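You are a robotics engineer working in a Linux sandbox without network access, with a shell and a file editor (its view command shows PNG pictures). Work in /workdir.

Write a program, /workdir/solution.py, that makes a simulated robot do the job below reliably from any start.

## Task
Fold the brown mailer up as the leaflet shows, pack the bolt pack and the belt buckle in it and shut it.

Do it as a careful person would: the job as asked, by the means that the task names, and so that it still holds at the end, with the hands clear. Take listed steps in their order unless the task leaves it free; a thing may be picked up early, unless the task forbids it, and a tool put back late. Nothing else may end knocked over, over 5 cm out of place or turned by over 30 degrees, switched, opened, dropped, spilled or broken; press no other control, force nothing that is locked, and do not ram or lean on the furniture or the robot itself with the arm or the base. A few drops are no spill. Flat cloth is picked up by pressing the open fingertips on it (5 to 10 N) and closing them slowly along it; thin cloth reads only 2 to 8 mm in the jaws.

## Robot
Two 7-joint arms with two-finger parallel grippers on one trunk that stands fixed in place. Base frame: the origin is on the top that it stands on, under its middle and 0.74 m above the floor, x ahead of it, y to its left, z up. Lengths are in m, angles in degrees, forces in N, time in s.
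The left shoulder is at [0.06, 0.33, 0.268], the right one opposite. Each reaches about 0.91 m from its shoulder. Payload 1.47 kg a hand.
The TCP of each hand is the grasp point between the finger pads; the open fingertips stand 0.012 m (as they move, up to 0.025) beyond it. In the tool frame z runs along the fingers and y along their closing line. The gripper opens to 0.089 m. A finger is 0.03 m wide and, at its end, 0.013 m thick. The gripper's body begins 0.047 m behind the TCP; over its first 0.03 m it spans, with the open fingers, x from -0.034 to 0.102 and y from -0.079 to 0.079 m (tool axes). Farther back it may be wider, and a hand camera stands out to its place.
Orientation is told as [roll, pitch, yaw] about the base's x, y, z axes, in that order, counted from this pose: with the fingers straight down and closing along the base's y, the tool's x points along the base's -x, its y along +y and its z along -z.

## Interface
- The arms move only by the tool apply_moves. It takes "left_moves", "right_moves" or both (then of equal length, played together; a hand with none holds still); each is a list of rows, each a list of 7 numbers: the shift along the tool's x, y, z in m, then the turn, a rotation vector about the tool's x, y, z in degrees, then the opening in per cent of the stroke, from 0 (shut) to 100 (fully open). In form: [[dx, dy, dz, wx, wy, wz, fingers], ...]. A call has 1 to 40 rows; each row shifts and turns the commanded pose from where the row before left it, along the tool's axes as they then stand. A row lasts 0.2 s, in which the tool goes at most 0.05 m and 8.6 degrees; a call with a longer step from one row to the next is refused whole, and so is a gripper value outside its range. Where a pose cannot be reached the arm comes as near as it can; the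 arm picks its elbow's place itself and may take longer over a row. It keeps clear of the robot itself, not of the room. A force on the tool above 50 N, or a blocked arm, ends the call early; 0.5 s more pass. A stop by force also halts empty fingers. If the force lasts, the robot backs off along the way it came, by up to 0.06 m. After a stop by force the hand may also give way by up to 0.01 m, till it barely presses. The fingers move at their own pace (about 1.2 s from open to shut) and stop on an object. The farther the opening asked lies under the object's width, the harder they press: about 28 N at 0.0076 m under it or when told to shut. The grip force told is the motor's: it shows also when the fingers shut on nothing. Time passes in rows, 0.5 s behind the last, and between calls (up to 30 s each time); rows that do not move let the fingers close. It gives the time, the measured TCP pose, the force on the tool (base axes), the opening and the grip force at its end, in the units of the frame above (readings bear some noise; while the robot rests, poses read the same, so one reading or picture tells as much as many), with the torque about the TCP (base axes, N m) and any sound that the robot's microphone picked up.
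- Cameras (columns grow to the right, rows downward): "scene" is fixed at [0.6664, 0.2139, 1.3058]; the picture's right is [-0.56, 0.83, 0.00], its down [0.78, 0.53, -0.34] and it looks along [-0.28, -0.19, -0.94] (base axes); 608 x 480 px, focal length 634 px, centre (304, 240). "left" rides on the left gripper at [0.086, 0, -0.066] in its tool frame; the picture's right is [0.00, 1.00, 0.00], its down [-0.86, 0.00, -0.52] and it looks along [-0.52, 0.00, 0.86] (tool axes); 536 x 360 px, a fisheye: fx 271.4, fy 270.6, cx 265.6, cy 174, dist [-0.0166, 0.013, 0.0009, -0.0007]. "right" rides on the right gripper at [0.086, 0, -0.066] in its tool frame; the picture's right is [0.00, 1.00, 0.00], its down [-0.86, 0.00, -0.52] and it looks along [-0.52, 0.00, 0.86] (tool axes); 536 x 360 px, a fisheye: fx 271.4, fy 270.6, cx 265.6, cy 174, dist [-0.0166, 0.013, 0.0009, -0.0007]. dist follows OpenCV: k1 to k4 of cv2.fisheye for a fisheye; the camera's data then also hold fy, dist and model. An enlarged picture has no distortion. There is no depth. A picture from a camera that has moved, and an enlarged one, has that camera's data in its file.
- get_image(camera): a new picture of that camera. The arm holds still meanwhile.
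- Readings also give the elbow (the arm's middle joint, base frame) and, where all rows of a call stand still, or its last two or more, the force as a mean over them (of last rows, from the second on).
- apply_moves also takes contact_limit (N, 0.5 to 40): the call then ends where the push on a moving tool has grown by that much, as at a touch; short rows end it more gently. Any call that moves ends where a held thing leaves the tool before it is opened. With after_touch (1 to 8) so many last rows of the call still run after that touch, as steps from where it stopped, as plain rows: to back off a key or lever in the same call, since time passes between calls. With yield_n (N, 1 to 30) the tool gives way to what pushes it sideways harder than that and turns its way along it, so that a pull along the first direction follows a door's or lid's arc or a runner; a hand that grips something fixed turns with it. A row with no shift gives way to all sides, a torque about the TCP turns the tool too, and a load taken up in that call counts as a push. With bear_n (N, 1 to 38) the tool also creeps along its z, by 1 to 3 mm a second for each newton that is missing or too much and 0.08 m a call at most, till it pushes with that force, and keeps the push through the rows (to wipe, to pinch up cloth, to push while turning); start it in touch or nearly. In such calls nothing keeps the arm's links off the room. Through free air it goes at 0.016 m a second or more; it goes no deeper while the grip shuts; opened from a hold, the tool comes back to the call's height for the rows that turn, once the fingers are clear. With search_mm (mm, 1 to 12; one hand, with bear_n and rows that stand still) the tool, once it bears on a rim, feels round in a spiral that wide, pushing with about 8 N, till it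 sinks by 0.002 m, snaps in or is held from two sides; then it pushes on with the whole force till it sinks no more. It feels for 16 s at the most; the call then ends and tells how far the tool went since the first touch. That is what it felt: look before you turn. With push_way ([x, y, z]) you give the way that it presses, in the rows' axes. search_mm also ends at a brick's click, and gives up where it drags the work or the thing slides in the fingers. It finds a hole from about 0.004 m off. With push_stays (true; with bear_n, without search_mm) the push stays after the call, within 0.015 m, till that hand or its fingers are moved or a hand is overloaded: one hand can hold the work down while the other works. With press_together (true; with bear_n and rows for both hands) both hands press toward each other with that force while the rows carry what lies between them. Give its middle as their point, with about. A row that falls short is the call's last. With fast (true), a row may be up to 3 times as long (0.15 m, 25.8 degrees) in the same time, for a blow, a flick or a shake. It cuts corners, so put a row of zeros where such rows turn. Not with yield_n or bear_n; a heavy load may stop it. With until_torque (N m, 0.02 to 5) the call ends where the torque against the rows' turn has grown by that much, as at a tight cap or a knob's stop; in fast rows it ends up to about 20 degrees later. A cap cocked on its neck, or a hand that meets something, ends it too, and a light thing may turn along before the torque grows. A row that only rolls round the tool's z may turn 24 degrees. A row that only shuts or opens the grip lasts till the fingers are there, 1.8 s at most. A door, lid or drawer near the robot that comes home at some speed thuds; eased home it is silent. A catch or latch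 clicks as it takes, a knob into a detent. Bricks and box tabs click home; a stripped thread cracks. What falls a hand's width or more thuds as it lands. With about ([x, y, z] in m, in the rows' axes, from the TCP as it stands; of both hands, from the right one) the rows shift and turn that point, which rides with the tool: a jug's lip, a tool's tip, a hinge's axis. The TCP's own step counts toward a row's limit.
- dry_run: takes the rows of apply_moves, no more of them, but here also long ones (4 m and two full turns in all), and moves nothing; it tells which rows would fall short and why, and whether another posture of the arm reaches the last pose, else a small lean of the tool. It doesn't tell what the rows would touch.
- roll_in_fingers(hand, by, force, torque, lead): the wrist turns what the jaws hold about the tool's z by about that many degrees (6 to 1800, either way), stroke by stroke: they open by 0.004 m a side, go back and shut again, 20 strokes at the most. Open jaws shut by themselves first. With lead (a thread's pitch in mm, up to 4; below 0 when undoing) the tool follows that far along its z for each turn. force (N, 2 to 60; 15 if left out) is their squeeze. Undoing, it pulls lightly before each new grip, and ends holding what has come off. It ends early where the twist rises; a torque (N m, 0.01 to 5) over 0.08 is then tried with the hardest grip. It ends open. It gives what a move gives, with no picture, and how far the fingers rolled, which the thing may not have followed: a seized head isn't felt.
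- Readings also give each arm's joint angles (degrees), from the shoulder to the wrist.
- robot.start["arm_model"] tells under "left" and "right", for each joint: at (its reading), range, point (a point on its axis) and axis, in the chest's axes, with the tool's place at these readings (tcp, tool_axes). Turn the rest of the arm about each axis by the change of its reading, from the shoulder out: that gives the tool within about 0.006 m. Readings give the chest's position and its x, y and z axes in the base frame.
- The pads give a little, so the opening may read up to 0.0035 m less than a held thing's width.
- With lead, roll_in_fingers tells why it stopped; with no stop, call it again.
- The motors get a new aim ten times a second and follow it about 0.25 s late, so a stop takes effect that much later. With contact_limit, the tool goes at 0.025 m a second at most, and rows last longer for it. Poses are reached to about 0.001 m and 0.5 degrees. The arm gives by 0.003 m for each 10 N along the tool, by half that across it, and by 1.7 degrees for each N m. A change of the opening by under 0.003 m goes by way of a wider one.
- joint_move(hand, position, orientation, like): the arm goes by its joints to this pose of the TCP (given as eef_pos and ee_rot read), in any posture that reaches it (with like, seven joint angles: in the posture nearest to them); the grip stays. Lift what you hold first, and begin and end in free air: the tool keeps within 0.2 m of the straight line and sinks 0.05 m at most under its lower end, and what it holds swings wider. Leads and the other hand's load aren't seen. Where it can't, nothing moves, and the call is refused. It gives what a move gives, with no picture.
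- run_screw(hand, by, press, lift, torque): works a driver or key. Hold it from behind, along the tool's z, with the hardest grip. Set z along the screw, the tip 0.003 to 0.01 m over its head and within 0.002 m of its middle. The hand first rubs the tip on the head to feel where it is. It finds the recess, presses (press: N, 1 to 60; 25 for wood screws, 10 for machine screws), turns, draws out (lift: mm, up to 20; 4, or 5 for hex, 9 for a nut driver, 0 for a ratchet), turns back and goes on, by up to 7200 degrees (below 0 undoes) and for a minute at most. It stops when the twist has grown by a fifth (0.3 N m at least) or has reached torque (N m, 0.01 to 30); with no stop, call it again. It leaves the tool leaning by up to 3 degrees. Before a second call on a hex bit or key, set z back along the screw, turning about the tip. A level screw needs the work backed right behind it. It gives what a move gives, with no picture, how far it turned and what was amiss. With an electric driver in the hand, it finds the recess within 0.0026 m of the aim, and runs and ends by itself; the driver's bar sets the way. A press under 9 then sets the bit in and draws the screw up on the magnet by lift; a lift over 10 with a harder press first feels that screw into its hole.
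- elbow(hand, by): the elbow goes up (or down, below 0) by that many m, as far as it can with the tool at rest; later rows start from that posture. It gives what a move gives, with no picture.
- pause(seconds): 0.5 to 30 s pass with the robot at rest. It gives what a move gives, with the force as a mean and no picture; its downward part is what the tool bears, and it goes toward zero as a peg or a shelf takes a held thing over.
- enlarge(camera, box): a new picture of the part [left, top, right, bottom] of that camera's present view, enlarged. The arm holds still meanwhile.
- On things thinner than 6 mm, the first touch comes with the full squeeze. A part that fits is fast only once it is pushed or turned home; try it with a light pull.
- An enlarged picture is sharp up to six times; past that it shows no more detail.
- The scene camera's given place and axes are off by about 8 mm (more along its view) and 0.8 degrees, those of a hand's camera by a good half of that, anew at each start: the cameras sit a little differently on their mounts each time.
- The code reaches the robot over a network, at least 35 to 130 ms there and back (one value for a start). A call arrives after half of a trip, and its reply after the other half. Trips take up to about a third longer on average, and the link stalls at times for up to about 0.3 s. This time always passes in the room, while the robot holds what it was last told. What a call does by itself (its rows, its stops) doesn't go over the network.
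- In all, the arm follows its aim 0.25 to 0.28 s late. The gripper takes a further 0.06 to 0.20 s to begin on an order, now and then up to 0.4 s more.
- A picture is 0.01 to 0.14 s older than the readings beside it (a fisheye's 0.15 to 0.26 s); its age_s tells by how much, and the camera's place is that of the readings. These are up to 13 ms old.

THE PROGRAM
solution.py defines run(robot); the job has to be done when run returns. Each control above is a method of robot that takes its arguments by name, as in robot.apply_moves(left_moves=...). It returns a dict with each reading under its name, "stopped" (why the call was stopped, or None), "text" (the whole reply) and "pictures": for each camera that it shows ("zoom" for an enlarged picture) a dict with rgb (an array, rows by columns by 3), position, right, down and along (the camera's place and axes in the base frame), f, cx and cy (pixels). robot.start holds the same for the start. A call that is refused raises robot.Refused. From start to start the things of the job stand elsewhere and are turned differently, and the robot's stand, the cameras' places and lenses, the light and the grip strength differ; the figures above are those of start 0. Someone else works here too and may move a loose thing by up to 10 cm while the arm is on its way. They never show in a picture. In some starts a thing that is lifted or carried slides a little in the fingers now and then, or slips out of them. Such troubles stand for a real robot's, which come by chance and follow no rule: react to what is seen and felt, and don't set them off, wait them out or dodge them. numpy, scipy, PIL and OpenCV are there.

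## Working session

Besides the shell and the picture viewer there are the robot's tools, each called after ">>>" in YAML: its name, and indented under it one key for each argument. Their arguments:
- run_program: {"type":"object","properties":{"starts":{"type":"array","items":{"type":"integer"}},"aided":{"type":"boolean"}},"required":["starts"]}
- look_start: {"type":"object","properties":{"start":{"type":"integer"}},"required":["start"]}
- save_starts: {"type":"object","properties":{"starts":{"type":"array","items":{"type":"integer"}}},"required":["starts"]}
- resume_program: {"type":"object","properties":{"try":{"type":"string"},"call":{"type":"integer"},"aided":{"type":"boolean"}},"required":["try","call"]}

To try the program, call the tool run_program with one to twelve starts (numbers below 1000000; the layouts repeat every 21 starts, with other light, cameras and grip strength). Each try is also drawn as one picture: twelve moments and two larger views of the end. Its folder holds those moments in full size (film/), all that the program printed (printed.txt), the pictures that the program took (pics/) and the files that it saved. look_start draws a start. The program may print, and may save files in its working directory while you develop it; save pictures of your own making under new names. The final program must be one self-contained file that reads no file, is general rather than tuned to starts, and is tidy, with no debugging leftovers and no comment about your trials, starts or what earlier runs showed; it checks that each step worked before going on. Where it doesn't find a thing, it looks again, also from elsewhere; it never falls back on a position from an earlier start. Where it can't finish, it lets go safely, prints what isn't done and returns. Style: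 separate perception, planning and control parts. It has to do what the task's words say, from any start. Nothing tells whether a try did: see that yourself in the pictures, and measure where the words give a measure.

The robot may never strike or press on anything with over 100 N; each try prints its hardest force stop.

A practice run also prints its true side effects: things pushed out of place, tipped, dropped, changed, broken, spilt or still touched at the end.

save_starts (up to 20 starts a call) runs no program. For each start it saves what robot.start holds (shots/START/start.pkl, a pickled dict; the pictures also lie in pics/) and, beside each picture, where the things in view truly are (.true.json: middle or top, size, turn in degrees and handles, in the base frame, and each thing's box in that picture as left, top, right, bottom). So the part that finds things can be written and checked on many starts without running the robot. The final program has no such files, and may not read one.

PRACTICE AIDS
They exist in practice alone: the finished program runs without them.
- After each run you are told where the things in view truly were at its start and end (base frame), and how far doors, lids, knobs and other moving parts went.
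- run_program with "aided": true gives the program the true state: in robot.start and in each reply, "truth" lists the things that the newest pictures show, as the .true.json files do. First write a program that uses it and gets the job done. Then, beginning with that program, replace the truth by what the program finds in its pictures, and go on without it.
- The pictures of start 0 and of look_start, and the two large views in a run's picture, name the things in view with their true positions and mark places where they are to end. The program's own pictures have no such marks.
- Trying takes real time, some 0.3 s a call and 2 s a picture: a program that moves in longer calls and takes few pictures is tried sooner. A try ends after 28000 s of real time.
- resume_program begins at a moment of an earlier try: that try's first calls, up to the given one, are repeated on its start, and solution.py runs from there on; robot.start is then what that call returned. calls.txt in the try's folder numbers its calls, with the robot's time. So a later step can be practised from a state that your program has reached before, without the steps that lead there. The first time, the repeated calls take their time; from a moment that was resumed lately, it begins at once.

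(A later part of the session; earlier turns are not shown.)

>>> run_program:
  starts: [23,25,27,28,29,31,32,34,36,37,24,38]
  aided: true

```text
start 23: the program ran to its end; ended at 963 s after 446 calls; force stops 0; side effects: none; picture: runs/054_start23/film.png
truly, at the start (base frame, m): brown mailer middle [0.24, -0.045, 0.002], turned 83.0 degrees; bolt pack middle [0.247, -0.382, 0.009], turned 75.0 degrees; brown mailer inside top [0.236, -0.045, 0.003], turned 83.0 degrees; belt buckle middle [0.2, 0.281, 0.011], turned 80.0 degrees; brown mailer right front ear middle [0.34, 0.058, 0.002], turned to -0.0 degrees (shut 90.0, open 0.0); brown mailer right inner wall middle [0.264, 0.148, 0.002], turned to 0.0 degrees (shut 90.0, open 0.0); brown mailer right wall top middle [0.26, 0.114, 0.002], turned to 0.0 degrees (shut 90.0, open 0.0); brown mailer right outer wall middle [0.255, 0.079, 0.002], turned to -0.0 degrees (shut 90.0, open 0.0); brown mailer front wall middle [0.327, -0.056, 0.002], turned to 0.0 degrees (shut 90.0, open 0.0); brown mailer left front ear middle [0.311, -0.17, 0.002], turned to -0.0 degrees (shut 90.0, open 0.0); brown mailer left inner wall middle [0.215, -0.238, 0.002], turned to 0.0 degrees (shut 90.0, open 0.0); brown mailer left wall top middle [0.219, -0.204, 0.002], turned to 0.0 degrees (shut 90.0, open 0.0); brown mailer right back ear middle [0.168, 0.08, 0.002], turned to 0.0 degrees (shut 90.0, open 0.0); brown mailer left outer wall middle [0.224, -0.169, 0.002], turned to -0.0 degrees (shut 90.0, open 0.0); memory key middle [0.28, -0.519, 0.014], turned 82.0 degrees; brown mailer back wall middle [0.152, -0.034, 0.002], turned to -0.0 degrees (shut 90.0, open 0.0)
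truly, at the end (base frame, m): brown mailer middle [0.289, -0.066, 0.002], turned -61.0 degrees; bolt pack middle [0.306, -0.087, 0.012], turned -152.0 degrees; brown mailer inside top [0.293, -0.064, 0.003], turned -61.0 degrees; belt buckle middle [0.281, -0.039, 0.014], turned -151.0 degrees; brown mailer right wall top middle [0.334, -0.145, 0.065], turned to 90.5 degrees (shut 90.0, open 0.0); brown mailer right outer wall middle [0.335, -0.148, 0.033], turned to 89.5 degrees (shut 90.0, open 0.0); brown mailer right lid wing middle [0.332, -0.13, 0.043], turned to 103.3 degrees (shut 90.0, open 0.0); brown mailer right inner wall middle [0.332, -0.142, 0.034], turned to 88.8 degrees (shut 90.0, open 0.0); brown mailer lid middle [0.295, -0.063, 0.066], turned to 93.2 degrees (shut 90.0, open 0.0); brown mailer back wall middle [0.341, -0.037, 0.033], turned to 85.6 degrees (shut 90.0, open 0.0); brown mailer tuck flap middle [0.245, -0.092, 0.039], turned to 85.5 degrees (shut 90.0, open 0.0); brown mailer front wall middle [0.239, -0.095, 0.033], turned to 87.2 degrees (shut 90.0, open 0.0); brown mailer left back ear middle [0.274, 0.029, 0.034], turned to 89.5 degrees (shut 90.0, open 0.0); memory key middle [0.28, -0.519, 0.014], turned 82.0 degrees; brown mailer left wall top middle [0.245, 0.012, 0.064], turned to 92.1 degrees (shut 90.0, open 0.0); brown mailer left lid wing middle [0.256, 0.003, 0.043], turned to 102.9 degrees (shut 90.0, open 0.0)
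truly, parts that move: brown mailer right front ear turns from 90 (shut) to 0 (open) degrees: -0 at the start, -0 to 150.8 on the way, 89.5 at the end; brown mailer right inner wall turns from 90 (shut) to 0 (open) degrees: 0 at the start, 0 to 109.9 on the way, 88.8 at the end; brown mailer right wall top turns from 90 (shut) to 0 (open) degrees: 0 at the start, 0 to 96.3 on the way, 90.5 at the end; brown mailer right outer wall turns from 90 (shut) to 0 (open) degrees: -0 at the start, -0 to 90.7 on the way, 89.5 at the end; brown mailer front wall turns from 90 (shut) to 0 (open) degrees: 0 at the start, -2.2 to 129.8 on the way, 87.2 at the end; brown mailer left front ear turns from 90 (shut) to 0 (open) degrees: -0 at the start, -0 to 151.4 on the way, 89.5 at the end; brown mailer left inner wall turns from 90 (shut) to 0 (open) degrees: 0 at the start, 0 to 109.7 on the way, 87.2 at the end; brown mailer left wall top turns from 90 (shut) to 0 (open) degrees: 0 at the start, 0 to 97.8 on the way, 92.1 at the end
The mailer is folded, packed and shut.

start 25: the program ran to its end; ended at 940 s after 425 calls; force stops 0; side effects: none; picture: runs/054_start25/film.png
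truly, at the start (base frame, m): brown mailer middle [0.247, -0.045, 0.002], turned 122.0 degrees; bolt pack middle [0.15, -0.432, 0.009], turned 105.0 degrees; brown mailer inside top [0.243, -0.047, 0.003], turned 122.0 degrees; belt buckle middle [0.287, 0.335, 0.011], turned -45.0 degrees; switch slider middle [0.205, -0.635, 0.017], turned 90.0 degrees; heater key middle [0.135, -0.635, 0.014], turned 78.0 degrees; memory key middle [0.28, -0.635, 0.014], turned 90.0 degrees; push rivet middle [0.06, -0.627, 0.017], turned -90.0 degrees; switch slider middle [0.205, -0.577, 0.017], turned 96.0 degrees; fan key middle [0.135, -0.577, 0.014], turned 74.0 degrees; memory key middle [0.28, -0.577, 0.014], turned 86.0 degrees; push rivet middle [0.06, -0.583, 0.017], turned -90.0 degrees; rivet block middle [0.06, -0.605, 0.009], turned 90.0 degrees; circuit board middle [0.05, -0.85, 0.021], turned 90.0 degrees; switch slider middle [0.205, -0.519, 0.017], turned 102.0 degrees; relay middle [0.135, -0.52, 0.008], turned 90.0 degrees
truly, at the end (base frame, m): brown mailer middle [0.294, -0.065, 0.002], turned -63.0 degrees; brown mailer inside top [0.297, -0.063, 0.003], turned -63.0 degrees; belt buckle middle [0.284, -0.038, 0.014], turned -151.0 degrees; brown mailer right wall top middle [0.335, -0.146, 0.065], turned to 90.3 degrees (shut 90.0, open 0.0); brown mailer right outer wall middle [0.336, -0.149, 0.033], turned to 89.5 degrees (shut 90.0, open 0.0); brown mailer right lid wing middle [0.332, -0.132, 0.044], turned to 103.3 degrees (shut 90.0, open 0.0); brown mailer right inner wall middle [0.333, -0.142, 0.034], turned to 89.0 degrees (shut 90.0, open 0.0); brown mailer right front ear middle [0.305, -0.161, 0.033], turned to 89.5 degrees (shut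 90.0, open 0.0); brown mailer lid middle [0.299, -0.063, 0.067], turned to 91.1 degrees (shut 90.0, open 0.0); brown mailer back wall middle [0.346, -0.039, 0.033], turned to 86.5 degrees (shut 90.0, open 0.0); brown mailer tuck flap middle [0.248, -0.089, 0.041], turned to 87.4 degrees (shut 90.0, open 0.0); brown mailer front wall middle [0.242, -0.092, 0.033], turned to 87.0 degrees (shut 90.0, open 0.0); brown mailer left back ear middle [0.282, 0.03, 0.033], turned to 89.5 degrees (shut 90.0, open 0.0); brown mailer left wall top middle [0.253, 0.015, 0.064], turned to 91.5 degrees (shut 90.0, open 0.0); memory key middle [0.28, -0.519, 0.014], turned 82.0 degrees; brown mailer left lid wing middle [0.262, 0.005, 0.044], turned to 102.8 degrees (shut 90.0, open 0.0)
truly, parts that move: brown mailer front wall turns from 90 (shut) to 0 (open) degrees: 0 at the start, -2.1 to 130.1 on the way, 87 at the end; brown mailer left front ear turns from 90 (shut) to 0 (open) degrees: -0 at the start, -0 to 150.9 on the way, 89.5 at the end; brown mailer right front ear turns from 90 (shut) to 0 (open) degrees: -0 at the start, -0 to 151.6 on the way, 89.5 at the end; brown mailer left wall top turns from 90 (shut) to 0 (open) degrees: 0 at the start, 0 to 97.7 on the way, 91.5 at the end; brown mailer left outer wall turns from 90 (shut) to 0 (open) degrees: -0 at the start, -0.6 to 90.4 on the way, 89.5 at the end; brown mailer left inner wall turns from 90 (shut) to 0 (open) degrees: 0 at the start, 0 to 109.5 on the way, 87.8 at the end; brown mailer left back ear turns from 90 (shut) to 0 (open) degrees: 0 at the start, -14.3 to 146.4 on the way, 89.5 at the end; brown mailer right outer wall turns from 90 (shut) to 0 (open) degrees: -0 at the start, -0 to 90.4 on the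 way, 89.5 at the end
The mailer is folded, packed and shut.

start 27: the program ran to its end; ended at 316 s after 170 calls; force stops 0; side effects: none; picture: runs/054_start27/film.png
truly, at the start (base frame, m): brown mailer middle [0.163, -0.116, 0.002], turned 119.0 degrees; bolt pack middle [0.2, -0.388, 0.009], turned 145.0 degrees; brown mailer inside top [0.16, -0.118, 0.003], turned 119.0 degrees; belt buckle middle [0.121, 0.217, 0.011], turned -165.0 degrees; push rivet middle [0.01, -0.677, 0.017], turned -90.0 degrees; heater key middle [0.085, -0.685, 0.014], turned 78.0 degrees; push rivet middle [0.01, -0.633, 0.017], turned -90.0 degrees; switch slider middle [0.155, -0.685, 0.017], turned 90.0 degrees; fan key middle [0.085, -0.627, 0.014], turned 74.0 degrees; rivet block middle [0.01, -0.655, 0.009], turned 90.0 degrees; brown mailer left front ear middle [0.295, -0.175, 0.002], turned to -0.0 degrees (shut 90.0, open 0.0); brown mailer front wall middle [0.24, -0.074, 0.002], turned to 0.0 degrees (shut 90.0, open 0.0); switch slider middle [0.155, -0.627, 0.017], turned 96.0 degrees; memory key middle [0.23, -0.685, 0.014], turned 90.0 degrees; relay middle [0.085, -0.57, 0.008], turned 90.0 degrees; circuit board middle [0.0, -0.9, 0.021], turned 90.0 degrees
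truly, at the end (base frame, m): brown mailer middle [0.265, -0.063, 0.002], turned -59.0 degrees; bolt pack middle [0.2, -0.388, 0.009], turned 145.0 degrees; brown mailer inside top [0.269, -0.061, 0.003], turned -59.0 degrees; belt buckle middle [0.121, 0.217, 0.011], turned -165.0 degrees; brown mailer right lid wing middle [0.418, -0.095, 0.096], turned to -0.8 degrees (shut 90.0, open 0.0); brown mailer right back ear middle [0.382, -0.127, 0.03], turned to -12.5 degrees (shut 90.0, open 0.0); brown mailer right inner wall middle [0.364, -0.23, 0.002], turned to -0.0 degrees (shut 90.0, open 0.0); brown mailer right wall top middle [0.347, -0.201, 0.002], turned to 0.3 degrees (shut 90.0, open 0.0); brown mailer right outer wall middle [0.329, -0.171, 0.002], turned to 0.1 degrees (shut 90.0, open 0.0); brown mailer lid middle [0.364, -0.005, 0.096], turned to -40.7 degrees (shut 90.0, open 0.0); brown mailer back wall middle [0.32, -0.031, 0.032], turned to 77.4 degrees (shut 90.0, open 0.0); brown mailer tuck flap middle [0.421, 0.029, 0.145], turned to -0.0 degrees (shut 90.0, open 0.0); brown mailer right front ear middle [0.264, -0.197, 0.029], turned to 0.0 degrees (shut 90.0, open 0.0); brown mailer front wall middle [0.205, -0.099, 0.03], turned to 64.9 degrees (shut 90.0, open 0.0); brown mailer left lid wing middle [0.31, 0.086, 0.096], turned to 0.6 degrees (shut 90.0, open 0.0); brown mailer left back ear middle [0.266, 0.07, 0.03], turned to -12.5 degrees (shut 90.0, open 0.0)
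truly, parts that move: brown mailer left front ear turns from 90 (shut) to 0 (open) degrees: -0 at the start, -0 to 0.1 on the way, 0 at the end; brown mailer front wall turns from 90 (shut) to 0 (open) degrees: 0 at the start, -1.8 to 129.3 on the way, 64.9 at the end; brown mailer right front ear turns from 90 (shut) to 0 (open) degrees: -0 at the start, -0 to -0 on the way, 0 at the end; brown mailer left outer wall turns from 90 (shut) to 0 (open) degrees: -0 at the start, -0.3 to 0.6 on the way, 0.3 at the end; brown mailer left wall top turns from 90 (shut) to 0 (open) degrees: 0 at the start, 0 to 0.4 on the way, 0.4 at the end; brown mailer left inner wall turns from 90 (shut) to 0 (open) degrees: 0 at the start, 0 to 0.1 on the way, 0.1 at the end; brown mailer right outer wall turns from 90 (shut) to 0 (open) degrees: -0 at the start, -0 to 0.8 on the way, 0.1 at the end; brown mailer right wall top turns from 90 (shut) to 0 (open) degrees: 0 at the start, 0 to 0.3 on the way, 0.3 at the end
Trouble in folding the back wall: the back panel stands at 34 degrees
Trouble in folding the back wall: the mailer is not found
Trouble in folding the back wall: the right hand has not got the wing
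Trouble in folding the back wall: the right hand has not got the wing
Not done: folding the back wall, folding the first ears, setting the back wall upright, locking the first side wall, laying the lid back, turning the mailer round, folding the second ears, locking the second side wall, folding the tuck flap, folding the first wing, turning the mailer back, packing the bolt pack, packing the belt buckle, folding the second wing, shutting the lid.

start 28: the program ran to its end; ended at 102 s after 67 calls; force stops 0; side effects: none; picture: runs/054_start28/film.png
truly, at the start (base frame, m): brown mailer middle [0.201, -0.053, 0.002], turned 63.0 degrees; bolt pack middle [0.26, -0.307, 0.009], turned -1.0 degrees; brown mailer inside top [0.197, -0.051, 0.003], turned 63.0 degrees; belt buckle middle [0.184, 0.317, 0.011], turned -91.0 degrees; brown mailer right front ear middle [0.331, 0.01, 0.002], turned to -0.0 degrees (shut 90.0, open 0.0); brown mailer right inner wall middle [0.29, 0.12, 0.002], turned to 0.0 degrees (shut 90.0, open 0.0); brown mailer right wall top middle [0.274, 0.09, 0.002], turned to 0.0 degrees (shut 90.0, open 0.0); brown mailer right outer wall middle [0.258, 0.059, 0.002], turned to -0.0 degrees (shut 90.0, open 0.0); brown mailer front wall middle [0.279, -0.093, 0.002], turned to 0.0 degrees (shut 90.0, open 0.0); brown mailer left front ear middle [0.225, -0.195, 0.002], turned to -0.0 degrees (shut 90.0, open 0.0); brown mailer right back ear middle [0.176, 0.089, 0.002], turned to 0.0 degrees (shut 90.0, open 0.0); brown mailer left outer wall middle [0.144, -0.164, 0.002], turned to -0.0 degrees (shut 90.0, open 0.0); brown mailer back wall middle [0.122, -0.012, 0.002], turned to -0.0 degrees (shut 90.0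, open 0.0); brown mailer left wall top middle [0.128, -0.195, 0.002], turned to 0.0 degrees (shut 90.0, open 0.0); brown mailer left inner wall middle [0.112, -0.225, 0.002], turned to 0.0 degrees (shut 90.0, open 0.0); brown mailer right lid wing middle [0.094, 0.121, 0.002], turned to 0.0 degrees (shut 90.0, open 0.0)
truly, at the end (base frame, m): brown mailer middle [0.201, -0.053, 0.002], turned 63.0 degrees; bolt pack middle [0.26, -0.307, 0.009], turned -1.0 degrees; brown mailer inside top [0.197, -0.051, 0.003], turned 63.0 degrees; belt buckle middle [0.184, 0.317, 0.011], turned -91.0 degrees; brown mailer left outer wall middle [0.144, -0.164, 0.002], turned to -0.0 degrees (shut 90.0, open 0.0); brown mailer left wall top middle [0.128, -0.195, 0.002], turned to 0.0 degrees (shut 90.0, open 0.0); brown mailer left inner wall middle [0.112, -0.225, 0.002], turned to 0.0 degrees (shut 90.0, open 0.0); brown mailer left back ear middle [0.071, -0.115, 0.002], turned to 0.0 degrees (shut 90.0, open 0.0); brown mailer left front ear middle [0.225, -0.195, 0.002], turned to -0.0 degrees (shut 90.0, open 0.0); brown mailer back wall middle [0.122, -0.012, 0.002], turned to -0.0 degrees (shut 90.0, open 0.0); brown mailer front wall middle [0.279, -0.093, 0.002], turned to 0.0 degrees (shut 90.0, open 0.0); brown mailer left lid wing middle [-0.003, -0.066, 0.002], turned to 0.0 degrees (shut 90.0, open 0.0); brown mailer lid middle [0.046, 0.027, 0.002], turned to -0.0 degrees (shut 90.0, open 0.0); brown mailer right outer wall middle [0.258, 0.059, 0.002], turned to -0.0 degrees (shut 90.0, open 0.0); brown mailer right back ear middle [0.176, 0.089, 0.002], turned to 0.0 degrees (shut 90.0, open 0.0); brown mailer right front ear middle [0.331, 0.01, 0.002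], turned to -0.0 degrees (shut 90.0, open 0.0)
truly, parts that move: brown mailer right front ear turns from 90 (shut) to 0 (open) degrees: -0 at the start, -0 to -0 on the way, -0 at the end; brown mailer right inner wall turns from 90 (shut) to 0 (open) degrees: 0 at the start, 0 to 0 on the way, 0 at the end; brown mailer right wall top turns from 90 (shut) to 0 (open) degrees: 0 at the start, 0 to 0 on the way, 0 at the end; brown mailer right outer wall turns from 90 (shut) to 0 (open) degrees: -0 at the start, -0 to -0 on the way, -0 at the end; brown mailer front wall turns from 90 (shut) to 0 (open) degrees: 0 at the start, 0 to 0 on the way, 0 at the end; brown mailer left front ear turns from 90 (shut) to 0 (open) degrees: -0 at the start, -0 to -0 on the way, -0 at the end; brown mailer right back ear turns from 90 (shut) to 0 (open) degrees: 0 at the start, 0 to 0 on the way, 0 at the end; brown mailer left outer wall turns from 90 (shut) to 0 (open) degrees: -0 at the start, -0 to -0 on the way, -0 at the end
Trouble in folding the front wall: the right arm did not get through: it fell short
Trouble in folding the front wall: the right arm did not get through: it fell short
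Trouble in folding the front wall: the right arm did not get through: it fell short
Trouble in folding the front wall: the right arm did not get through: it fell short
Not done: folding the front wall, folding the back wall, folding the first ears, setting the back wall upright, locking the first side wall, laying the lid back, turning the mailer round, folding the second ears, locking the second side wall, folding the tuck flap, folding the first wing, turning the mailer back, packing the bolt pack, packing the belt buckle, folding the second wing, shutting the lid.

start 29: the program ran to its end; ended at 962 s after 466 calls; force stops 0; side effects: none; picture: runs/054_start29/film.png
truly, at the start (base frame, m): brown mailer middle [0.197, -0.045, 0.002], turned 60.0 degrees; bolt pack middle [0.203, -0.331, 0.009], turned -33.0 degrees; brown mailer inside top [0.194, -0.043, 0.003], turned 60.0 degrees; belt buckle middle [0.197, 0.354, 0.011], turned -173.0 degrees; brown mailer right inner wall middle [0.293, 0.124, 0.002], turned to 0.0 degrees (shut 90.0, open 0.0); brown mailer right wall top middle [0.276, 0.094, 0.002], turned to 0.0 degrees (shut 90.0, open 0.0); brown mailer right outer wall middle [0.259, 0.064, 0.002], turned to -0.0 degrees (shut 90.0, open 0.0); brown mailer right front ear middle [0.33, 0.012, 0.002], turned to -0.0 degrees (shut 90.0, open 0.0); memory key middle [0.28, -0.519, 0.014], turned 82.0 degrees; brown mailer right back ear middle [0.179, 0.098, 0.002], turned to -0.0 degrees (shut 90.0, open 0.0); brown mailer left front ear middle [0.216, -0.187, 0.002], turned to -0.0 degrees (shut 90.0, open 0.0); memory key middle [0.28, -0.577, 0.014], turned 86.0 degrees; brown mailer front wall middle [0.274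, -0.088, 0.002], turned to 0.0 degrees (shut 90.0, open 0.0); switch slider middle [0.205, -0.519, 0.017], turned 102.0 degrees; brown mailer right lid wing middle [0.098, 0.133, 0.002], turned to 0.0 degrees (shut 90.0, open 0.0); brown mailer back wall middle [0.121, -0.001, 0.002], turned to -0.0 degrees (shut 90.0, open 0.0)
truly, at the end (base frame, m): brown mailer middle [0.294, -0.068, 0.002], turned -61.0 degrees; bolt pack middle [0.315, -0.087, 0.012], turned -153.0 degrees; brown mailer inside top [0.298, -0.066, 0.003], turned -61.0 degrees; belt buckle middle [0.281, -0.041, 0.014], turned -150.0 degrees; brown mailer left wall top middle [0.251, 0.011, 0.064], turned to 92.1 degrees (shut 90.0, open 0.0); brown mailer front wall middle [0.244, -0.095, 0.033], turned to 89.3 degrees (shut 90.0, open 0.0); brown mailer left inner wall middle [0.253, 0.008, 0.033], turned to 87.3 degrees (shut 90.0, open 0.0); brown mailer left lid wing middle [0.326, 0.037, 0.122], turned to 103.0 degrees (shut 90.0, open 0.0); brown mailer left outer wall middle [0.25, 0.014, 0.033], turned to 89.5 degrees (shut 90.0, open 0.0); brown mailer left back ear middle [0.281, 0.028, 0.034], turned to 89.5 degrees (shut 90.0, open 0.0); brown mailer lid middle [0.378, -0.022, 0.108], turned to -32.9 degrees (shut 90.0, open 0.0); brown mailer back wall middle [0.346, -0.04, 0.033], turned to 85.1 degrees (shut 90.0, open 0.0); brown mailer right wall top middle [0.337, -0.147, 0.064], turned to 91.9 degrees (shut 90.0, open 0.0); brown mailer right inner wall middle [0.336, -0.144, 0.033], turned to 87.4 degrees (shut 90.0, open 0.0); brown mailer right outer wall middle [0.339, -0.15, 0.033], turned to 89.5 degrees (shut 90.0, open 0.0); brown mailer tuck flap middle [0.398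, -0.011, 0.177], turned to 61.0 degrees (shut 90.0, open 0.0)
truly, parts that move: brown mailer right inner wall turns from 90 (shut) to 0 (open) degrees: 0 at the start, 0 to 108.9 on the way, 87.4 at the end; brown mailer right wall top turns from 90 (shut) to 0 (open) degrees: 0 at the start, 0 to 99.3 on the way, 91.9 at the end; brown mailer right outer wall turns from 90 (shut) to 0 (open) degrees: -0 at the start, -0 to 90.4 on the way, 89.5 at the end; brown mailer right front ear turns from 90 (shut) to 0 (open) degrees: -0 at the start, -0 to 152.9 on the way, 89.5 at the end; brown mailer right back ear turns from 90 (shut) to 0 (open) degrees: -0 at the start, -27.8 to 149.6 on the way, 89.5 at the end; brown mailer left front ear turns from 90 (shut) to 0 (open) degrees: -0 at the start, -0 to 152.6 on the way, 89.5 at the end; brown mailer front wall turns from 90 (shut) to 0 (open) degrees: 0 at the start, 0 to 130.5 on the way, 89.3 at the end; brown mailer right lid wing turns from 90 (shut) to 0 (open) degrees: 0 at the start, -1.4 to 0.3 on the way, -0.4 at the end
Trouble in folding the front wall: the right hand has not got the front wall
Trouble in packing the belt buckle: the left hand has met something in its way
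Trouble in packing the belt buckle: the left hand has met something in its way
Trouble in packing the belt buckle: the left hand has met something in its way
Trouble in packing the belt buckle: the left hand has met something in its way
Not done: packing the belt buckle, folding the second wing, shutting the lid.

start 31: the program ran to its end; ended at 979 s after 448 calls; force stops 0; side effects: none; picture: runs/054_start31/film.png
truly, at the start (base frame, m): brown mailer middle [0.235, -0.067, 0.002], turned 105.0 degrees; bolt pack middle [0.194, -0.363, 0.009], turned 16.0 degrees; brown mailer inside top [0.231, -0.068, 0.003], turned 105.0 degrees; belt buckle middle [0.225, 0.334, 0.011], turned -168.0 degrees; brown mailer left front ear middle [0.348, -0.155, 0.002], turned to -0.0 degrees (shut 90.0, open 0.0); brown mailer right front ear middle [0.288, 0.067, 0.002], turned to -0.0 degrees (shut 90.0, open 0.0); brown mailer left inner wall middle [0.285, -0.254, 0.002], turned to 0.0 degrees (shut 90.0, open 0.0); brown mailer left wall top middle [0.277, -0.221, 0.002], turned to 0.0 degrees (shut 90.0, open 0.0); brown mailer left outer wall middle [0.267, -0.187, 0.002], turned to -0.0 degrees (shut 90.0, open 0.0); brown mailer front wall middle [0.319, -0.044, 0.002], turned to 0.0 degrees (shut 90.0, open 0.0); brown mailer right outer wall middle [0.202, 0.054, 0.002], turned to -0.0 degrees (shut 90.0, open 0.0); brown mailer right wall top middle [0.193, 0.088, 0.002], turned to 0.0 degrees (shut 90.0, open 0.0); brown mailer right inner wall middle [0.184, 0.121, 0.002], turned to 0.0 degrees (shut 90.0, open 0.0); brown mailer left back ear middle [0.181, -0.2, 0.002], turned to 0.0 degrees (shut 90.0, open 0.0); brown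 mailer right back ear middle [0.121, 0.022, 0.002], turned to 0.0 degrees (shut 90.0, open 0.0); brown mailer back wall middle [0.15, -0.09, 0.002], turned to -0.0 degrees (shut 90.0, open 0.0)
truly, at the end (base frame, m): brown mailer middle [0.294, -0.066, 0.002], turned -64.0 degrees; bolt pack middle [0.314, -0.086, 0.012], turned -155.0 degrees; belt buckle middle [0.287, -0.036, 0.014], turned -153.0 degrees; brown mailer right wall top middle [0.334, -0.147, 0.064], turned to 91.9 degrees (shut 90.0, open 0.0); brown mailer right outer wall middle [0.336, -0.15, 0.033], turned to 89.5 degrees (shut 90.0, open 0.0); brown mailer right lid wing middle [0.332, -0.132, 0.045], turned to 103.3 degrees (shut 90.0, open 0.0); brown mailer right inner wall middle [0.332, -0.143, 0.033], turned to 87.5 degrees (shut 90.0, open 0.0); brown mailer lid middle [0.3, -0.063, 0.067], turned to 91.1 degrees (shut 90.0, open 0.0); brown mailer back wall middle [0.347, -0.04, 0.033], turned to 85.8 degrees (shut 90.0, open 0.0); brown mailer tuck flap middle [0.248, -0.088, 0.042], turned to 87.2 degrees (shut 90.0, open 0.0); brown mailer front wall middle [0.242, -0.091, 0.033], turned to 87.0 degrees (shut 90.0, open 0.0); brown mailer left back ear middle [0.285, 0.03, 0.033], turned to 89.5 degrees (shut 90.0, open 0.0); brown mailer left wall top middle [0.254, 0.015, 0.064], turned to 91.6 degrees (shut 90.0, open 0.0); brown mailer left lid wing middle [0.265, 0.005, 0.045], turned to 102.9 degrees (shut 90.0, open 0.0); brown mailer left outer wall middle [0.253, 0.018, 0.033], turned to 89.5 degrees (shut 90.0, open 0.0); brown mailer left inner wall middle [0.256, 0.012, 0.033], turned to 87.7 degrees (shut 90.0, open 0.0)
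truly, parts that move: brown mailer left front ear turns from 90 (shut) to 0 (open) degrees: -0 at the start, -0 to 153.1 on the way, 89.5 at the end; brown mailer right front ear turns from 90 (shut) to 0 (open) degrees: -0 at the start, -0 to 152.2 on the way, 89.5 at the end; brown mailer left inner wall turns from 90 (shut) to 0 (open) degrees: 0 at the start, 0 to 109.5 on the way, 87.7 at the end; brown mailer left wall top turns from 90 (shut) to 0 (open) degrees: 0 at the start, 0 to 98.8 on the way, 91.6 at the end; brown mailer left outer wall turns from 90 (shut) to 0 (open) degrees: -0 at the start, -1.1 to 90.5 on the way, 89.5 at the end; brown mailer front wall turns from 90 (shut) to 0 (open) degrees: 0 at the start, -2.8 to 129.4 on the way, 87 at the end; brown mailer right outer wall turns from 90 (shut) to 0 (open) degrees: -0 at the start, -0 to 90.4 on the way, 89.5 at the end; brown mailer right wall top turns from 90 (shut) to 0 (open) degrees: 0 at the start, 0 to 99.2 on the way, 91.9 at the end
The mailer is folded, packed and shut.

start 32: the program ran to its end; ended at 976 s after 442 calls; force stops 0; side effects: none; picture: runs/054_start32/film.png
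truly, at the start (base frame, m): brown mailer middle [0.238, 0.043, 0.002], turned 63.0 degrees; bolt pack middle [0.139, -0.243, 0.009], turned 129.0 degrees; brown mailer inside top [0.234, 0.045, 0.003], turned 63.0 degrees; belt buckle middle [0.179, 0.375, 0.011], turned -35.0 degrees; brown mailer right inner wall middle [0.326, 0.216, 0.002], turned to 0.0 degrees (shut 90.0, open 0.0); brown mailer right wall top middle [0.311, 0.185, 0.002], turned to 0.0 degrees (shut 90.0, open 0.0); brown mailer front wall middle [0.316, 0.003, 0.002], turned to 0.0 degrees (shut 90.0, open 0.0); brown mailer right outer wall middle [0.295, 0.154, 0.002], turned to -0.0 degrees (shut 90.0, open 0.0); brown mailer left front ear middle [0.262, -0.099, 0.002], turned to -0.0 degrees (shut 90.0, open 0.0); brown mailer right front ear middle [0.367, 0.106, 0.002], turned to -0.0 degrees (shut 90.0, open 0.0); brown mailer right back ear middle [0.213, 0.185, 0.002], turned to 0.0 degrees (shut 90.0, open 0.0); brown mailer left outer wall middle [0.181, -0.068, 0.002], turned to -0.0 degrees (shut 90.0, open 0.0); brown mailer right lid wing middle [0.13, 0.217, 0.002], turned to 0.0 degrees (shut 90.0, open 0.0); brown mailer left wall top middle [0.165, -0.099, 0.002], turned to 0.0 degrees (shut 90.0, open 0.0); brown mailer left inner wall middle [0.149, -0.13, 0.002], turned to 0.0 degrees (shut 90.0, open 0.0); brown mailer back wall middle [0.159, 0.083, 0.002], turned to -0.0 degrees (shut 90.0, open 0.0)
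truly, at the end (base frame, m): brown mailer middle [0.285, -0.071, 0.002], turned -61.0 degrees; bolt pack middle [0.307, -0.09, 0.012], turned -152.0 degrees; brown mailer inside top [0.289, -0.069, 0.003], turned -61.0 degrees; belt buckle middle [0.275, -0.042, 0.014], turned -151.0 degrees; brown mailer right wall top middle [0.328, -0.151, 0.065], turned to 90.1 degrees (shut 90.0, open 0.0); brown mailer right outer wall middle [0.33, -0.153, 0.033], turned to 89.5 degrees (shut 90.0, open 0.0); brown mailer right lid wing middle [0.326, -0.136, 0.045], turned to 103.3 degrees (shut 90.0, open 0.0); brown mailer right inner wall middle [0.326, -0.147, 0.034], turned to 89.2 degrees (shut 90.0, open 0.0); brown mailer lid middle [0.29, -0.068, 0.067], turned to 90.9 degrees (shut 90.0, open 0.0); memory key middle [0.28, -0.419, 0.014], turned 82.0 degrees; brown mailer back wall middle [0.337, -0.043, 0.033], turned to 85.9 degrees (shut 90.0, open 0.0); brown mailer tuck flap middle [0.24, -0.096, 0.043], turned to 87.4 degrees (shut 90.0, open 0.0); memory key middle [0.28, -0.477, 0.014], turned 86.0 degrees; brown mailer front wall middle [0.234, -0.099, 0.033], turned to 87.1 degrees (shut 90.0, open 0.0); switch slider middle [0.205, -0.419, 0.017], turned 102.0 degrees; brown mailer left back ear middle [0.271, 0.024, 0.033], turned to 89.5 degrees (shut 90.0, open 0.0)
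truly, parts that move: brown mailer right inner wall turns from 90 (shut) to 0 (open) degrees: 0 at the start, 0 to 109.7 on the way, 89.2 at the end; brown mailer right wall top turns from 90 (shut) to 0 (open) degrees: 0 at the start, 0 to 99.2 on the way, 90.1 at the end; brown mailer front wall turns from 90 (shut) to 0 (open) degrees: 0 at the start, -3 to 129.5 on the way, 87.1 at the end; brown mailer right outer wall turns from 90 (shut) to 0 (open) degrees: -0 at the start, -0 to 90.4 on the way, 89.5 at the end; brown mailer left front ear turns from 90 (shut) to 0 (open) degrees: -0 at the start, -0 to 150.5 on the way, 89.5 at the end; brown mailer right front ear turns from 90 (shut) to 0 (open) degrees: -0 at the start, -0 to 154.9 on the way, 89.5 at the end; brown mailer right back ear turns from 90 (shut) to 0 (open) degrees: 0 at the start, -28.8 to 148.7 on the way, 89.5 at the end; brown mailer left outer wall turns from 90 (shut) to 0 (open) degrees: -0 at the start, -0.5 to 90.4 on the way, 89.5 at the end
Trouble in packing the bolt pack: the left hand has met something in its way
The mailer is folded, packed and shut.

start 34: the program ran to its end; ended at 994 s after 451 calls; force stops 0; side effects: none; picture: runs/054_start34/film.png
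truly, at the start (base frame, m): brown mailer middle [0.225, 0.038, 0.002], turned 70.0 degrees; bolt pack middle [0.26, -0.265, 0.009], turned -48.0 degrees; brown mailer inside top [0.222, 0.04, 0.003], turned 70.0 degrees; belt buckle middle [0.306, 0.333, 0.011], turned 110.0 degrees; brown mailer right front ear middle [0.346, 0.116, 0.002], turned to -0.0 degrees (shut 90.0, open 0.0); brown mailer right inner wall middle [0.292, 0.221, 0.002], turned to 0.0 degrees (shut 90.0, open 0.0); brown mailer right wall top middle [0.281, 0.188, 0.002], turned to 0.0 degrees (shut 90.0, open 0.0); brown mailer right outer wall middle [0.269, 0.156, 0.002], turned to -0.0 degrees (shut 90.0, open 0.0); brown mailer front wall middle [0.308, 0.008, 0.002], turned to 0.0 degrees (shut 90.0, open 0.0); brown mailer right back ear middle [0.184, 0.176, 0.002], turned to 0.0 degrees (shut 90.0, open 0.0); brown mailer left front ear middle [0.267, -0.099, 0.002], turned to -0.0 degrees (shut 90.0, open 0.0); brown mailer left outer wall middle [0.182, -0.079, 0.002], turned to -0.0 degrees (shut 90.0, open 0.0); brown mailer left wall top middle [0.17, -0.112, 0.002], turned to 0.0 degrees (shut 90.0, open 0.0); brown mailer back wall middle [0.143, 0.069, 0.002], turned to -0.0 degrees (shut 90.0, open 0.0); brown mailer left inner wall middle [0.158, -0.144, 0.002], turned to 0.0 degrees (shut 90.0, open 0.0); brown mailer right lid wing middle [0.098, 0.198, 0.002], turned to 0.0 degrees (shut 90.0, open 0.0)
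truly, at the end (base frame, m): brown mailer middle [0.295, -0.026, 0.002], turned -64.0 degrees; belt buckle middle [0.287, 0.003, 0.014], turned -153.0 degrees; brown mailer right wall top middle [0.335, -0.107, 0.064], turned to 91.3 degrees (shut 90.0, open 0.0); brown mailer right lid wing middle [0.333, -0.093, 0.042], turned to 103.3 degrees (shut 90.0, open 0.0); brown mailer right outer wall middle [0.336, -0.11, 0.033], turned to 89.5 degrees (shut 90.0, open 0.0); brown mailer right inner wall middle [0.333, -0.104, 0.033], turned to 88.1 degrees (shut 90.0, open 0.0); brown mailer lid middle [0.299, -0.024, 0.064], turned to 93.0 degrees (shut 90.0, open 0.0); brown mailer back wall middle [0.347, -0.001, 0.033], turned to 87.2 degrees (shut 90.0, open 0.0); brown mailer tuck flap middle [0.249, -0.049, 0.036], turned to 85.9 degrees (shut 90.0, open 0.0); brown mailer front wall middle [0.243, -0.052, 0.033], turned to 86.5 degrees (shut 90.0, open 0.0); brown mailer left wall top middle [0.256, 0.055, 0.064], turned to 91.5 degrees (shut 90.0, open 0.0); brown mailer left lid wing middle [0.265, 0.045, 0.042], turned to 102.9 degrees (shut 90.0, open 0.0); brown mailer left back ear middle [0.285, 0.069, 0.033], turned to 89.5 degrees (shut 90.0, open 0.0); brown mailer left inner wall middle [0.257, 0.051, 0.033], turned to 87.8 degrees (shut 90.0, open 0.0); brown mailer left outer wall middle [0.254, 0.058, 0.033], turned to 89.5 degrees (shut 90.0, open 0.0); brown mailer left front ear middle [0.226, 0.04, 0.033], turned to 89.5 degrees (shut 90.0, open 0.0)
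truly, parts that move: brown mailer right front ear turns from 90 (shut) to 0 (open) degrees: -0 at the start, -0 to 151.3 on the way, 89.5 at the end; brown mailer right inner wall turns from 90 (shut) to 0 (open) degrees: 0 at the start, 0 to 109.9 on the way, 88.1 at the end; brown mailer right wall top turns from 90 (shut) to 0 (open) degrees: 0 at the start, 0 to 99.4 on the way, 91.3 at the end; brown mailer right outer wall turns from 90 (shut) to 0 (open) degrees: -0 at the start, -0 to 90.4 on the way, 89.5 at the end; brown mailer front wall turns from 90 (shut) to 0 (open) degrees: 0 at the start, -0.6 to 130 on the way, 86.5 at the end; brown mailer right back ear turns from 90 (shut) to 0 (open) degrees: 0 at the start, -26 to 150.1 on the way, 89.5 at the end; brown mailer left front ear turns from 90 (shut) to 0 (open) degrees: -0 at the start, -0 to 152.2 on the way, 89.5 at the end; brown mailer left outer wall turns from 90 (shut) to 0 (open) degrees: -0 at the start, -0.1 to 90.4 on the way, 89.5 at the end
Trouble in packing the belt buckle: the left arm did not get through: stopped in row 40 (left hand): the held thing left the tool; the commanded pose is now the measured one
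Trouble in shutting the lid: the tuck panel stands at 75 degrees
Trouble in shutting the lid: the tuck panel stands at 75 degrees
Trouble in shutting the lid: the tuck panel stands at 75 degrees
Trouble in shutting the lid: the tuck panel stands at 75 degrees
Not done: shutting the lid.

start 36: the program ran to its end; ended at 913 s after 433 calls; force stops 0; side effects: none; picture: runs/054_start36/film.png
truly, at the start (base frame, m): brown mailer middle [0.243, -0.012, 0.002], turned 55.0 degrees; bolt pack middle [0.213, -0.369, 0.009], turned 88.0 degrees; brown mailer inside top [0.24, -0.009, 0.003], turned 55.0 degrees; belt buckle middle [0.263, 0.324, 0.011], turned -119.0 degrees; brown mailer right inner wall middle [0.355, 0.147, 0.002], turned to 0.0 degrees (shut 90.0, open 0.0); brown mailer right wall top middle [0.335, 0.119, 0.002], turned to 0.0 degrees (shut 90.0, open 0.0); brown mailer right outer wall middle [0.315, 0.09, 0.002], turned to -0.0 degrees (shut 90.0, open 0.0); brown mailer right front ear middle [0.38, 0.032, 0.002], turned to -0.0 degrees (shut 90.0, open 0.0); brown mailer right back ear middle [0.238, 0.132, 0.002], turned to 0.0 degrees (shut 90.0, open 0.0); brown mailer front wall middle [0.314, -0.062, 0.002], turned to 0.0 degrees (shut 90.0, open 0.0); brown mailer right lid wing middle [0.161, 0.175, 0.002], turned to 0.0 degrees (shut 90.0, open 0.0); brown mailer left front ear middle [0.247, -0.155, 0.002], turned to -0.0 degrees (shut 90.0, open 0.0); brown mailer back wall middle [0.171, 0.039, 0.002], turned to -0.0 degrees (shut 90.0, open 0.0); memory key middle [0.28, -0.519, 0.014], turned 82.0 degrees; brown mailer lid middle [0.1, 0.089, 0.002], turned to -0.0 degrees (shut 90.0, open 0.0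)
truly, at the end (base frame, m): brown mailer middle [0.288, -0.07, 0.002], turned -61.0 degrees; belt buckle middle [0.28, -0.042, 0.014], turned -150.0 degrees; brown mailer right wall top middle [0.331, -0.149, 0.064], turned to 91.7 degrees (shut 90.0, open 0.0); brown mailer right outer wall middle [0.333, -0.152, 0.033], turned to 89.5 degrees (shut 90.0, open 0.0); brown mailer right lid wing middle [0.329, -0.134, 0.045], turned to 103.3 degrees (shut 90.0, open 0.0); brown mailer right inner wall middle [0.329, -0.145, 0.033], turned to 87.7 degrees (shut 90.0, open 0.0); brown mailer lid middle [0.294, -0.066, 0.067], turned to 91.5 degrees (shut 90.0, open 0.0); brown mailer back wall middle [0.34, -0.041, 0.033], turned to 85.5 degrees (shut 90.0, open 0.0); brown mailer tuck flap middle [0.243, -0.094, 0.042], turned to 86.8 degrees (shut 90.0, open 0.0); brown mailer front wall middle [0.237, -0.097, 0.033], turned to 87.1 degrees (shut 90.0, open 0.0); brown mailer left back ear middle [0.274, 0.026, 0.034], turned to 89.5 degrees (shut 90.0, open 0.0); memory key middle [0.28, -0.519, 0.014], turned 82.0 degrees; brown mailer left wall top middle [0.244, 0.01, 0.064], turned to 91.6 degrees (shut 90.0, open 0.0); brown mailer left lid wing middle [0.255, 0.0, 0.045], turned to 102.8 degrees (shut 90.0, open 0.0); brown mailer left outer wall middle [0.243, 0.012, 0.033], turned to 89.5 degrees (shut 90.0, open 0.0); brown mailer left inner wall middle [0.246, 0.006, 0.033], turned to 87.8 degrees (shut 90.0, open 0.0)
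truly, parts that move: brown mailer right inner wall turns from 90 (shut) to 0 (open) degrees: 0 at the start, 0 to 109.5 on the way, 87.7 at the end; brown mailer right wall top turns from 90 (shut) to 0 (open) degrees: 0 at the start, 0 to 99.2 on the way, 91.7 at the end; brown mailer right outer wall turns from 90 (shut) to 0 (open) degrees: -0 at the start, -0 to 90.4 on the way, 89.5 at the end; brown mailer right front ear turns from 90 (shut) to 0 (open) degrees: -0 at the start, -0 to 151.7 on the way, 89.5 at the end; brown mailer right back ear turns from 90 (shut) to 0 (open) degrees: 0 at the start, -24.8 to 149.4 on the way, 89.5 at the end; brown mailer front wall turns from 90 (shut) to 0 (open) degrees: 0 at the start, -2.9 to 129.5 on the way, 87.1 at the end; brown mailer right lid wing turns from 90 (shut) to 0 (open) degrees: 0 at the start, -1.8 to 172 on the way, 103.3 at the end; brown mailer left front ear turns from 90 (shut) to 0 (open) degrees: -0 at the start, -0 to 151.3 on the way, 89.5 at the end
Trouble in packing the belt buckle: the right arm did not get through: it fell short
The mailer is folded, packed and shut.

start 37: the program ran to its end; ended at 816 s after 391 calls; force stops 0; side effects: none; picture: runs/054_start37/film.png
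truly, at the start (base frame, m): brown mailer middle [0.212, 0.074, 0.002], turned 106.0 degrees; bolt pack middle [0.29, -0.337, 0.009], turned 127.0 degrees; brown mailer inside top [0.208, 0.073, 0.003], turned 106.0 degrees; belt buckle middle [0.251, 0.412, 0.011], turned -76.0 degrees; safety goggles middle [-0.04, 0.7, 0.328], turned 90.0 degrees; ear defenders middle [-0.04, 1.0, 0.332], turned 90.0 degrees; brown mailer left front ear middle [0.327, -0.012, 0.002], turned to -0.0 degrees (shut 90.0, open 0.0); brown mailer left wall top middle [0.256, -0.08, 0.002], turned to 0.0 degrees (shut 90.0, open 0.0); brown mailer left inner wall middle [0.265, -0.112, 0.002], turned to 0.0 degrees (shut 90.0, open 0.0); brown mailer left outer wall middle [0.246, -0.046, 0.002], turned to -0.0 degrees (shut 90.0, open 0.0); brown mailer front wall middle [0.296, 0.098, 0.002], turned to 0.0 degrees (shut 90.0, open 0.0); brown mailer left back ear middle [0.16, -0.06, 0.002], turned to 0.0 degrees (shut 90.0, open 0.0); brown mailer back wall middle [0.127, 0.05, 0.002], turned to -0.0 degrees (shut 90.0, open 0.0); brown mailer right front ear middle [0.263, 0.209, 0.002], turned to -0.0 degrees (shut 90.0, open 0.0); brown mailer left lid wing middle [0.073, -0.075, 0.002], turned to 0.0 degrees (shut 90.0, open 0.0)
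truly, at the end (base frame, m): brown mailer middle [0.291, -0.071, 0.002], turned -59.0 degrees; bolt pack middle [0.311, -0.09, 0.012], turned -151.0 degrees; brown mailer inside top [0.295, -0.069, 0.003], turned -59.0 degrees; belt buckle middle [0.251, 0.412, 0.011], turned -76.0 degrees; brown mailer right lid wing middle [0.427, -0.114, 0.108], turned to -0.3 degrees (shut 90.0, open 0.0); brown mailer right wall top middle [0.337, -0.149, 0.065], turned to 90.9 degrees (shut 90.0, open 0.0); brown mailer tuck flap middle [0.392, -0.012, 0.177], turned to 61.1 degrees (shut 90.0, open 0.0); brown mailer right outer wall middle [0.339, -0.152, 0.033], turned to 89.5 degrees (shut 90.0, open 0.0); brown mailer lid middle [0.373, -0.023, 0.108], turned to -33.1 degrees (shut 90.0, open 0.0); brown mailer back wall middle [0.342, -0.041, 0.033], turned to 85.7 degrees (shut 90.0, open 0.0); brown mailer left lid wing middle [0.318, 0.034, 0.122], turned to 103.0 degrees (shut 90.0, open 0.0); memory key middle [0.28, -0.469, 0.014], turned 82.0 degrees; brown mailer front wall middle [0.242, -0.1, 0.033], turned to 89.1 degrees (shut 90.0, open 0.0); brown mailer left back ear middle [0.275, 0.024, 0.033], turned to 89.5 degrees (shut 90.0, open 0.0); brown mailer left wall top middle [0.246, 0.007, 0.064], turned to 92.0 degrees (shut 90.0, open 0.0); memory key middle [0.28, -0.527, 0.014], turned 86.0 degrees
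truly, parts that move: brown mailer left front ear turns from 90 (shut) to 0 (open) degrees: -0 at the start, -0 to 152.3 on the way, 89.5 at the end; brown mailer left wall top turns from 90 (shut) to 0 (open) degrees: 0 at the start, 0 to 98.1 on the way, 92 at the end; brown mailer left inner wall turns from 90 (shut) to 0 (open) degrees: 0 at the start, 0 to 110 on the way, 87.4 at the end; brown mailer left outer wall turns from 90 (shut) to 0 (open) degrees: -0 at the start, -2.1 to 90.4 on the way, 89.5 at the end; brown mailer front wall turns from 90 (shut) to 0 (open) degrees: 0 at the start, -3 to 128.5 on the way, 89.1 at the end; brown mailer left back ear turns from 90 (shut) to 0 (open) degrees: 0 at the start, -14.3 to 147.9 on the way, 89.5 at the end; brown mailer back wall turns from 90 (shut) to 0 (open) degrees: -0 at the start, -0.6 to 148.9 on the way, 85.7 at the end; brown mailer right front ear turns from 90 (shut) to 0 (open) degrees: -0 at the start, -0 to 151.4 on the way, 89.5 at the end
Trouble in packing the belt buckle: the left arm did not get through: stopped in row 1 (left hand): the arm was blocked; the commanded pose is now the measured one
Trouble in packing the belt buckle: the left arm did not get through: stopped in row 1 (left hand): the arm was blocked; the commanded pose is now the measured one
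Trouble in packing the belt buckle: the left arm did not get through: stopped in row 1 (left hand): the arm was blocked (forearm on something outside); the commanded pose is now the measured one
Trouble in packing the belt buckle: the left arm did not get through: stopped in row 1 (left hand): the arm was blocked; the commanded pose is now the measured one
Not done: packing the belt buckle, folding the second wing, shutting the lid.

start 24: the program ran to its end; ended at 1342 s after 599 calls; force stops 0; side effects: none; picture: runs/054_start24/film.png
truly, at the start (base frame, m): brown mailer middle [0.167, -0.101, 0.002], turned 119.0 degrees; bolt pack middle [0.244, -0.44, 0.009], turned -138.0 degrees; brown mailer inside top [0.163, -0.103, 0.003], turned 119.0 degrees; belt buckle middle [0.114, 0.23, 0.011], turned 22.0 degrees; push rivet middle [0.01, -0.677, 0.017], turned -90.0 degrees; heater key middle [0.085, -0.685, 0.014], turned 78.0 degrees; push rivet middle [0.01, -0.633, 0.017], turned -90.0 degrees; switch slider middle [0.155, -0.685, 0.017], turned 90.0 degrees; fan key middle [0.085, -0.627, 0.014], turned 74.0 degrees; rivet block middle [0.01, -0.655, 0.009], turned 90.0 degrees; switch slider middle [0.155, -0.627, 0.017], turned 96.0 degrees; memory key middle [0.23, -0.685, 0.014], turned 90.0 degrees; relay middle [0.085, -0.57, 0.008], turned 90.0 degrees; circuit board middle [0.0, -0.9, 0.021], turned 90.0 degrees; switch slider middle [0.155, -0.569, 0.017], turned 102.0 degrees; memory key middle [0.23, -0.627, 0.014], turned 86.0 degrees
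truly, at the end (base frame, m): brown mailer middle [0.254, -0.073, 0.002], turned -63.0 degrees; bolt pack middle [0.274, -0.093, 0.012], turned -152.0 degrees; belt buckle middle [0.245, -0.043, 0.014], turned -151.0 degrees; brown mailer right wall top middle [0.295, -0.153, 0.065], turned to 83.3 degrees (shut 90.0, open 0.0); brown mailer right lid wing middle [0.292, -0.139, 0.043], turned to 103.2 degrees (shut 90.0, open 0.0); brown mailer right outer wall middle [0.296, -0.156, 0.033], turned to 89.6 degrees (shut 90.0, open 0.0); brown mailer right inner wall middle [0.293, -0.15, 0.034], turned to 96.0 degrees (shut 90.0, open 0.0); brown mailer lid middle [0.258, -0.071, 0.066], turned to 91.6 degrees (shut 90.0, open 0.0); brown mailer tuck flap middle [0.207, -0.096, 0.039], turned to 87.1 degrees (shut 90.0, open 0.0); brown mailer front wall middle [0.202, -0.099, 0.033], turned to 86.7 degrees (shut 90.0, open 0.0); brown mailer back wall middle [0.305, -0.046, 0.033], turned to 87.2 degrees (shut 90.0, open 0.0); brown mailer left wall top middle [0.213, 0.008, 0.065], turned to 90.6 degrees (shut 90.0, open 0.0); brown mailer left lid wing middle [0.222, -0.002, 0.043], turned to 102.8 degrees (shut 90.0, open 0.0); brown mailer left inner wall middle [0.214, 0.004, 0.033], turned to 88.8 degrees (shut 90.0, open 0.0); brown mailer left front ear middle [0.183, -0.008, 0.033], turned to 89.5 degrees (shut 90.0, open 0.0); brown mailer left outer wall middle [0.211, 0.011, 0.033], turned to 89.5 degrees (shut 90.0, open 0.0)
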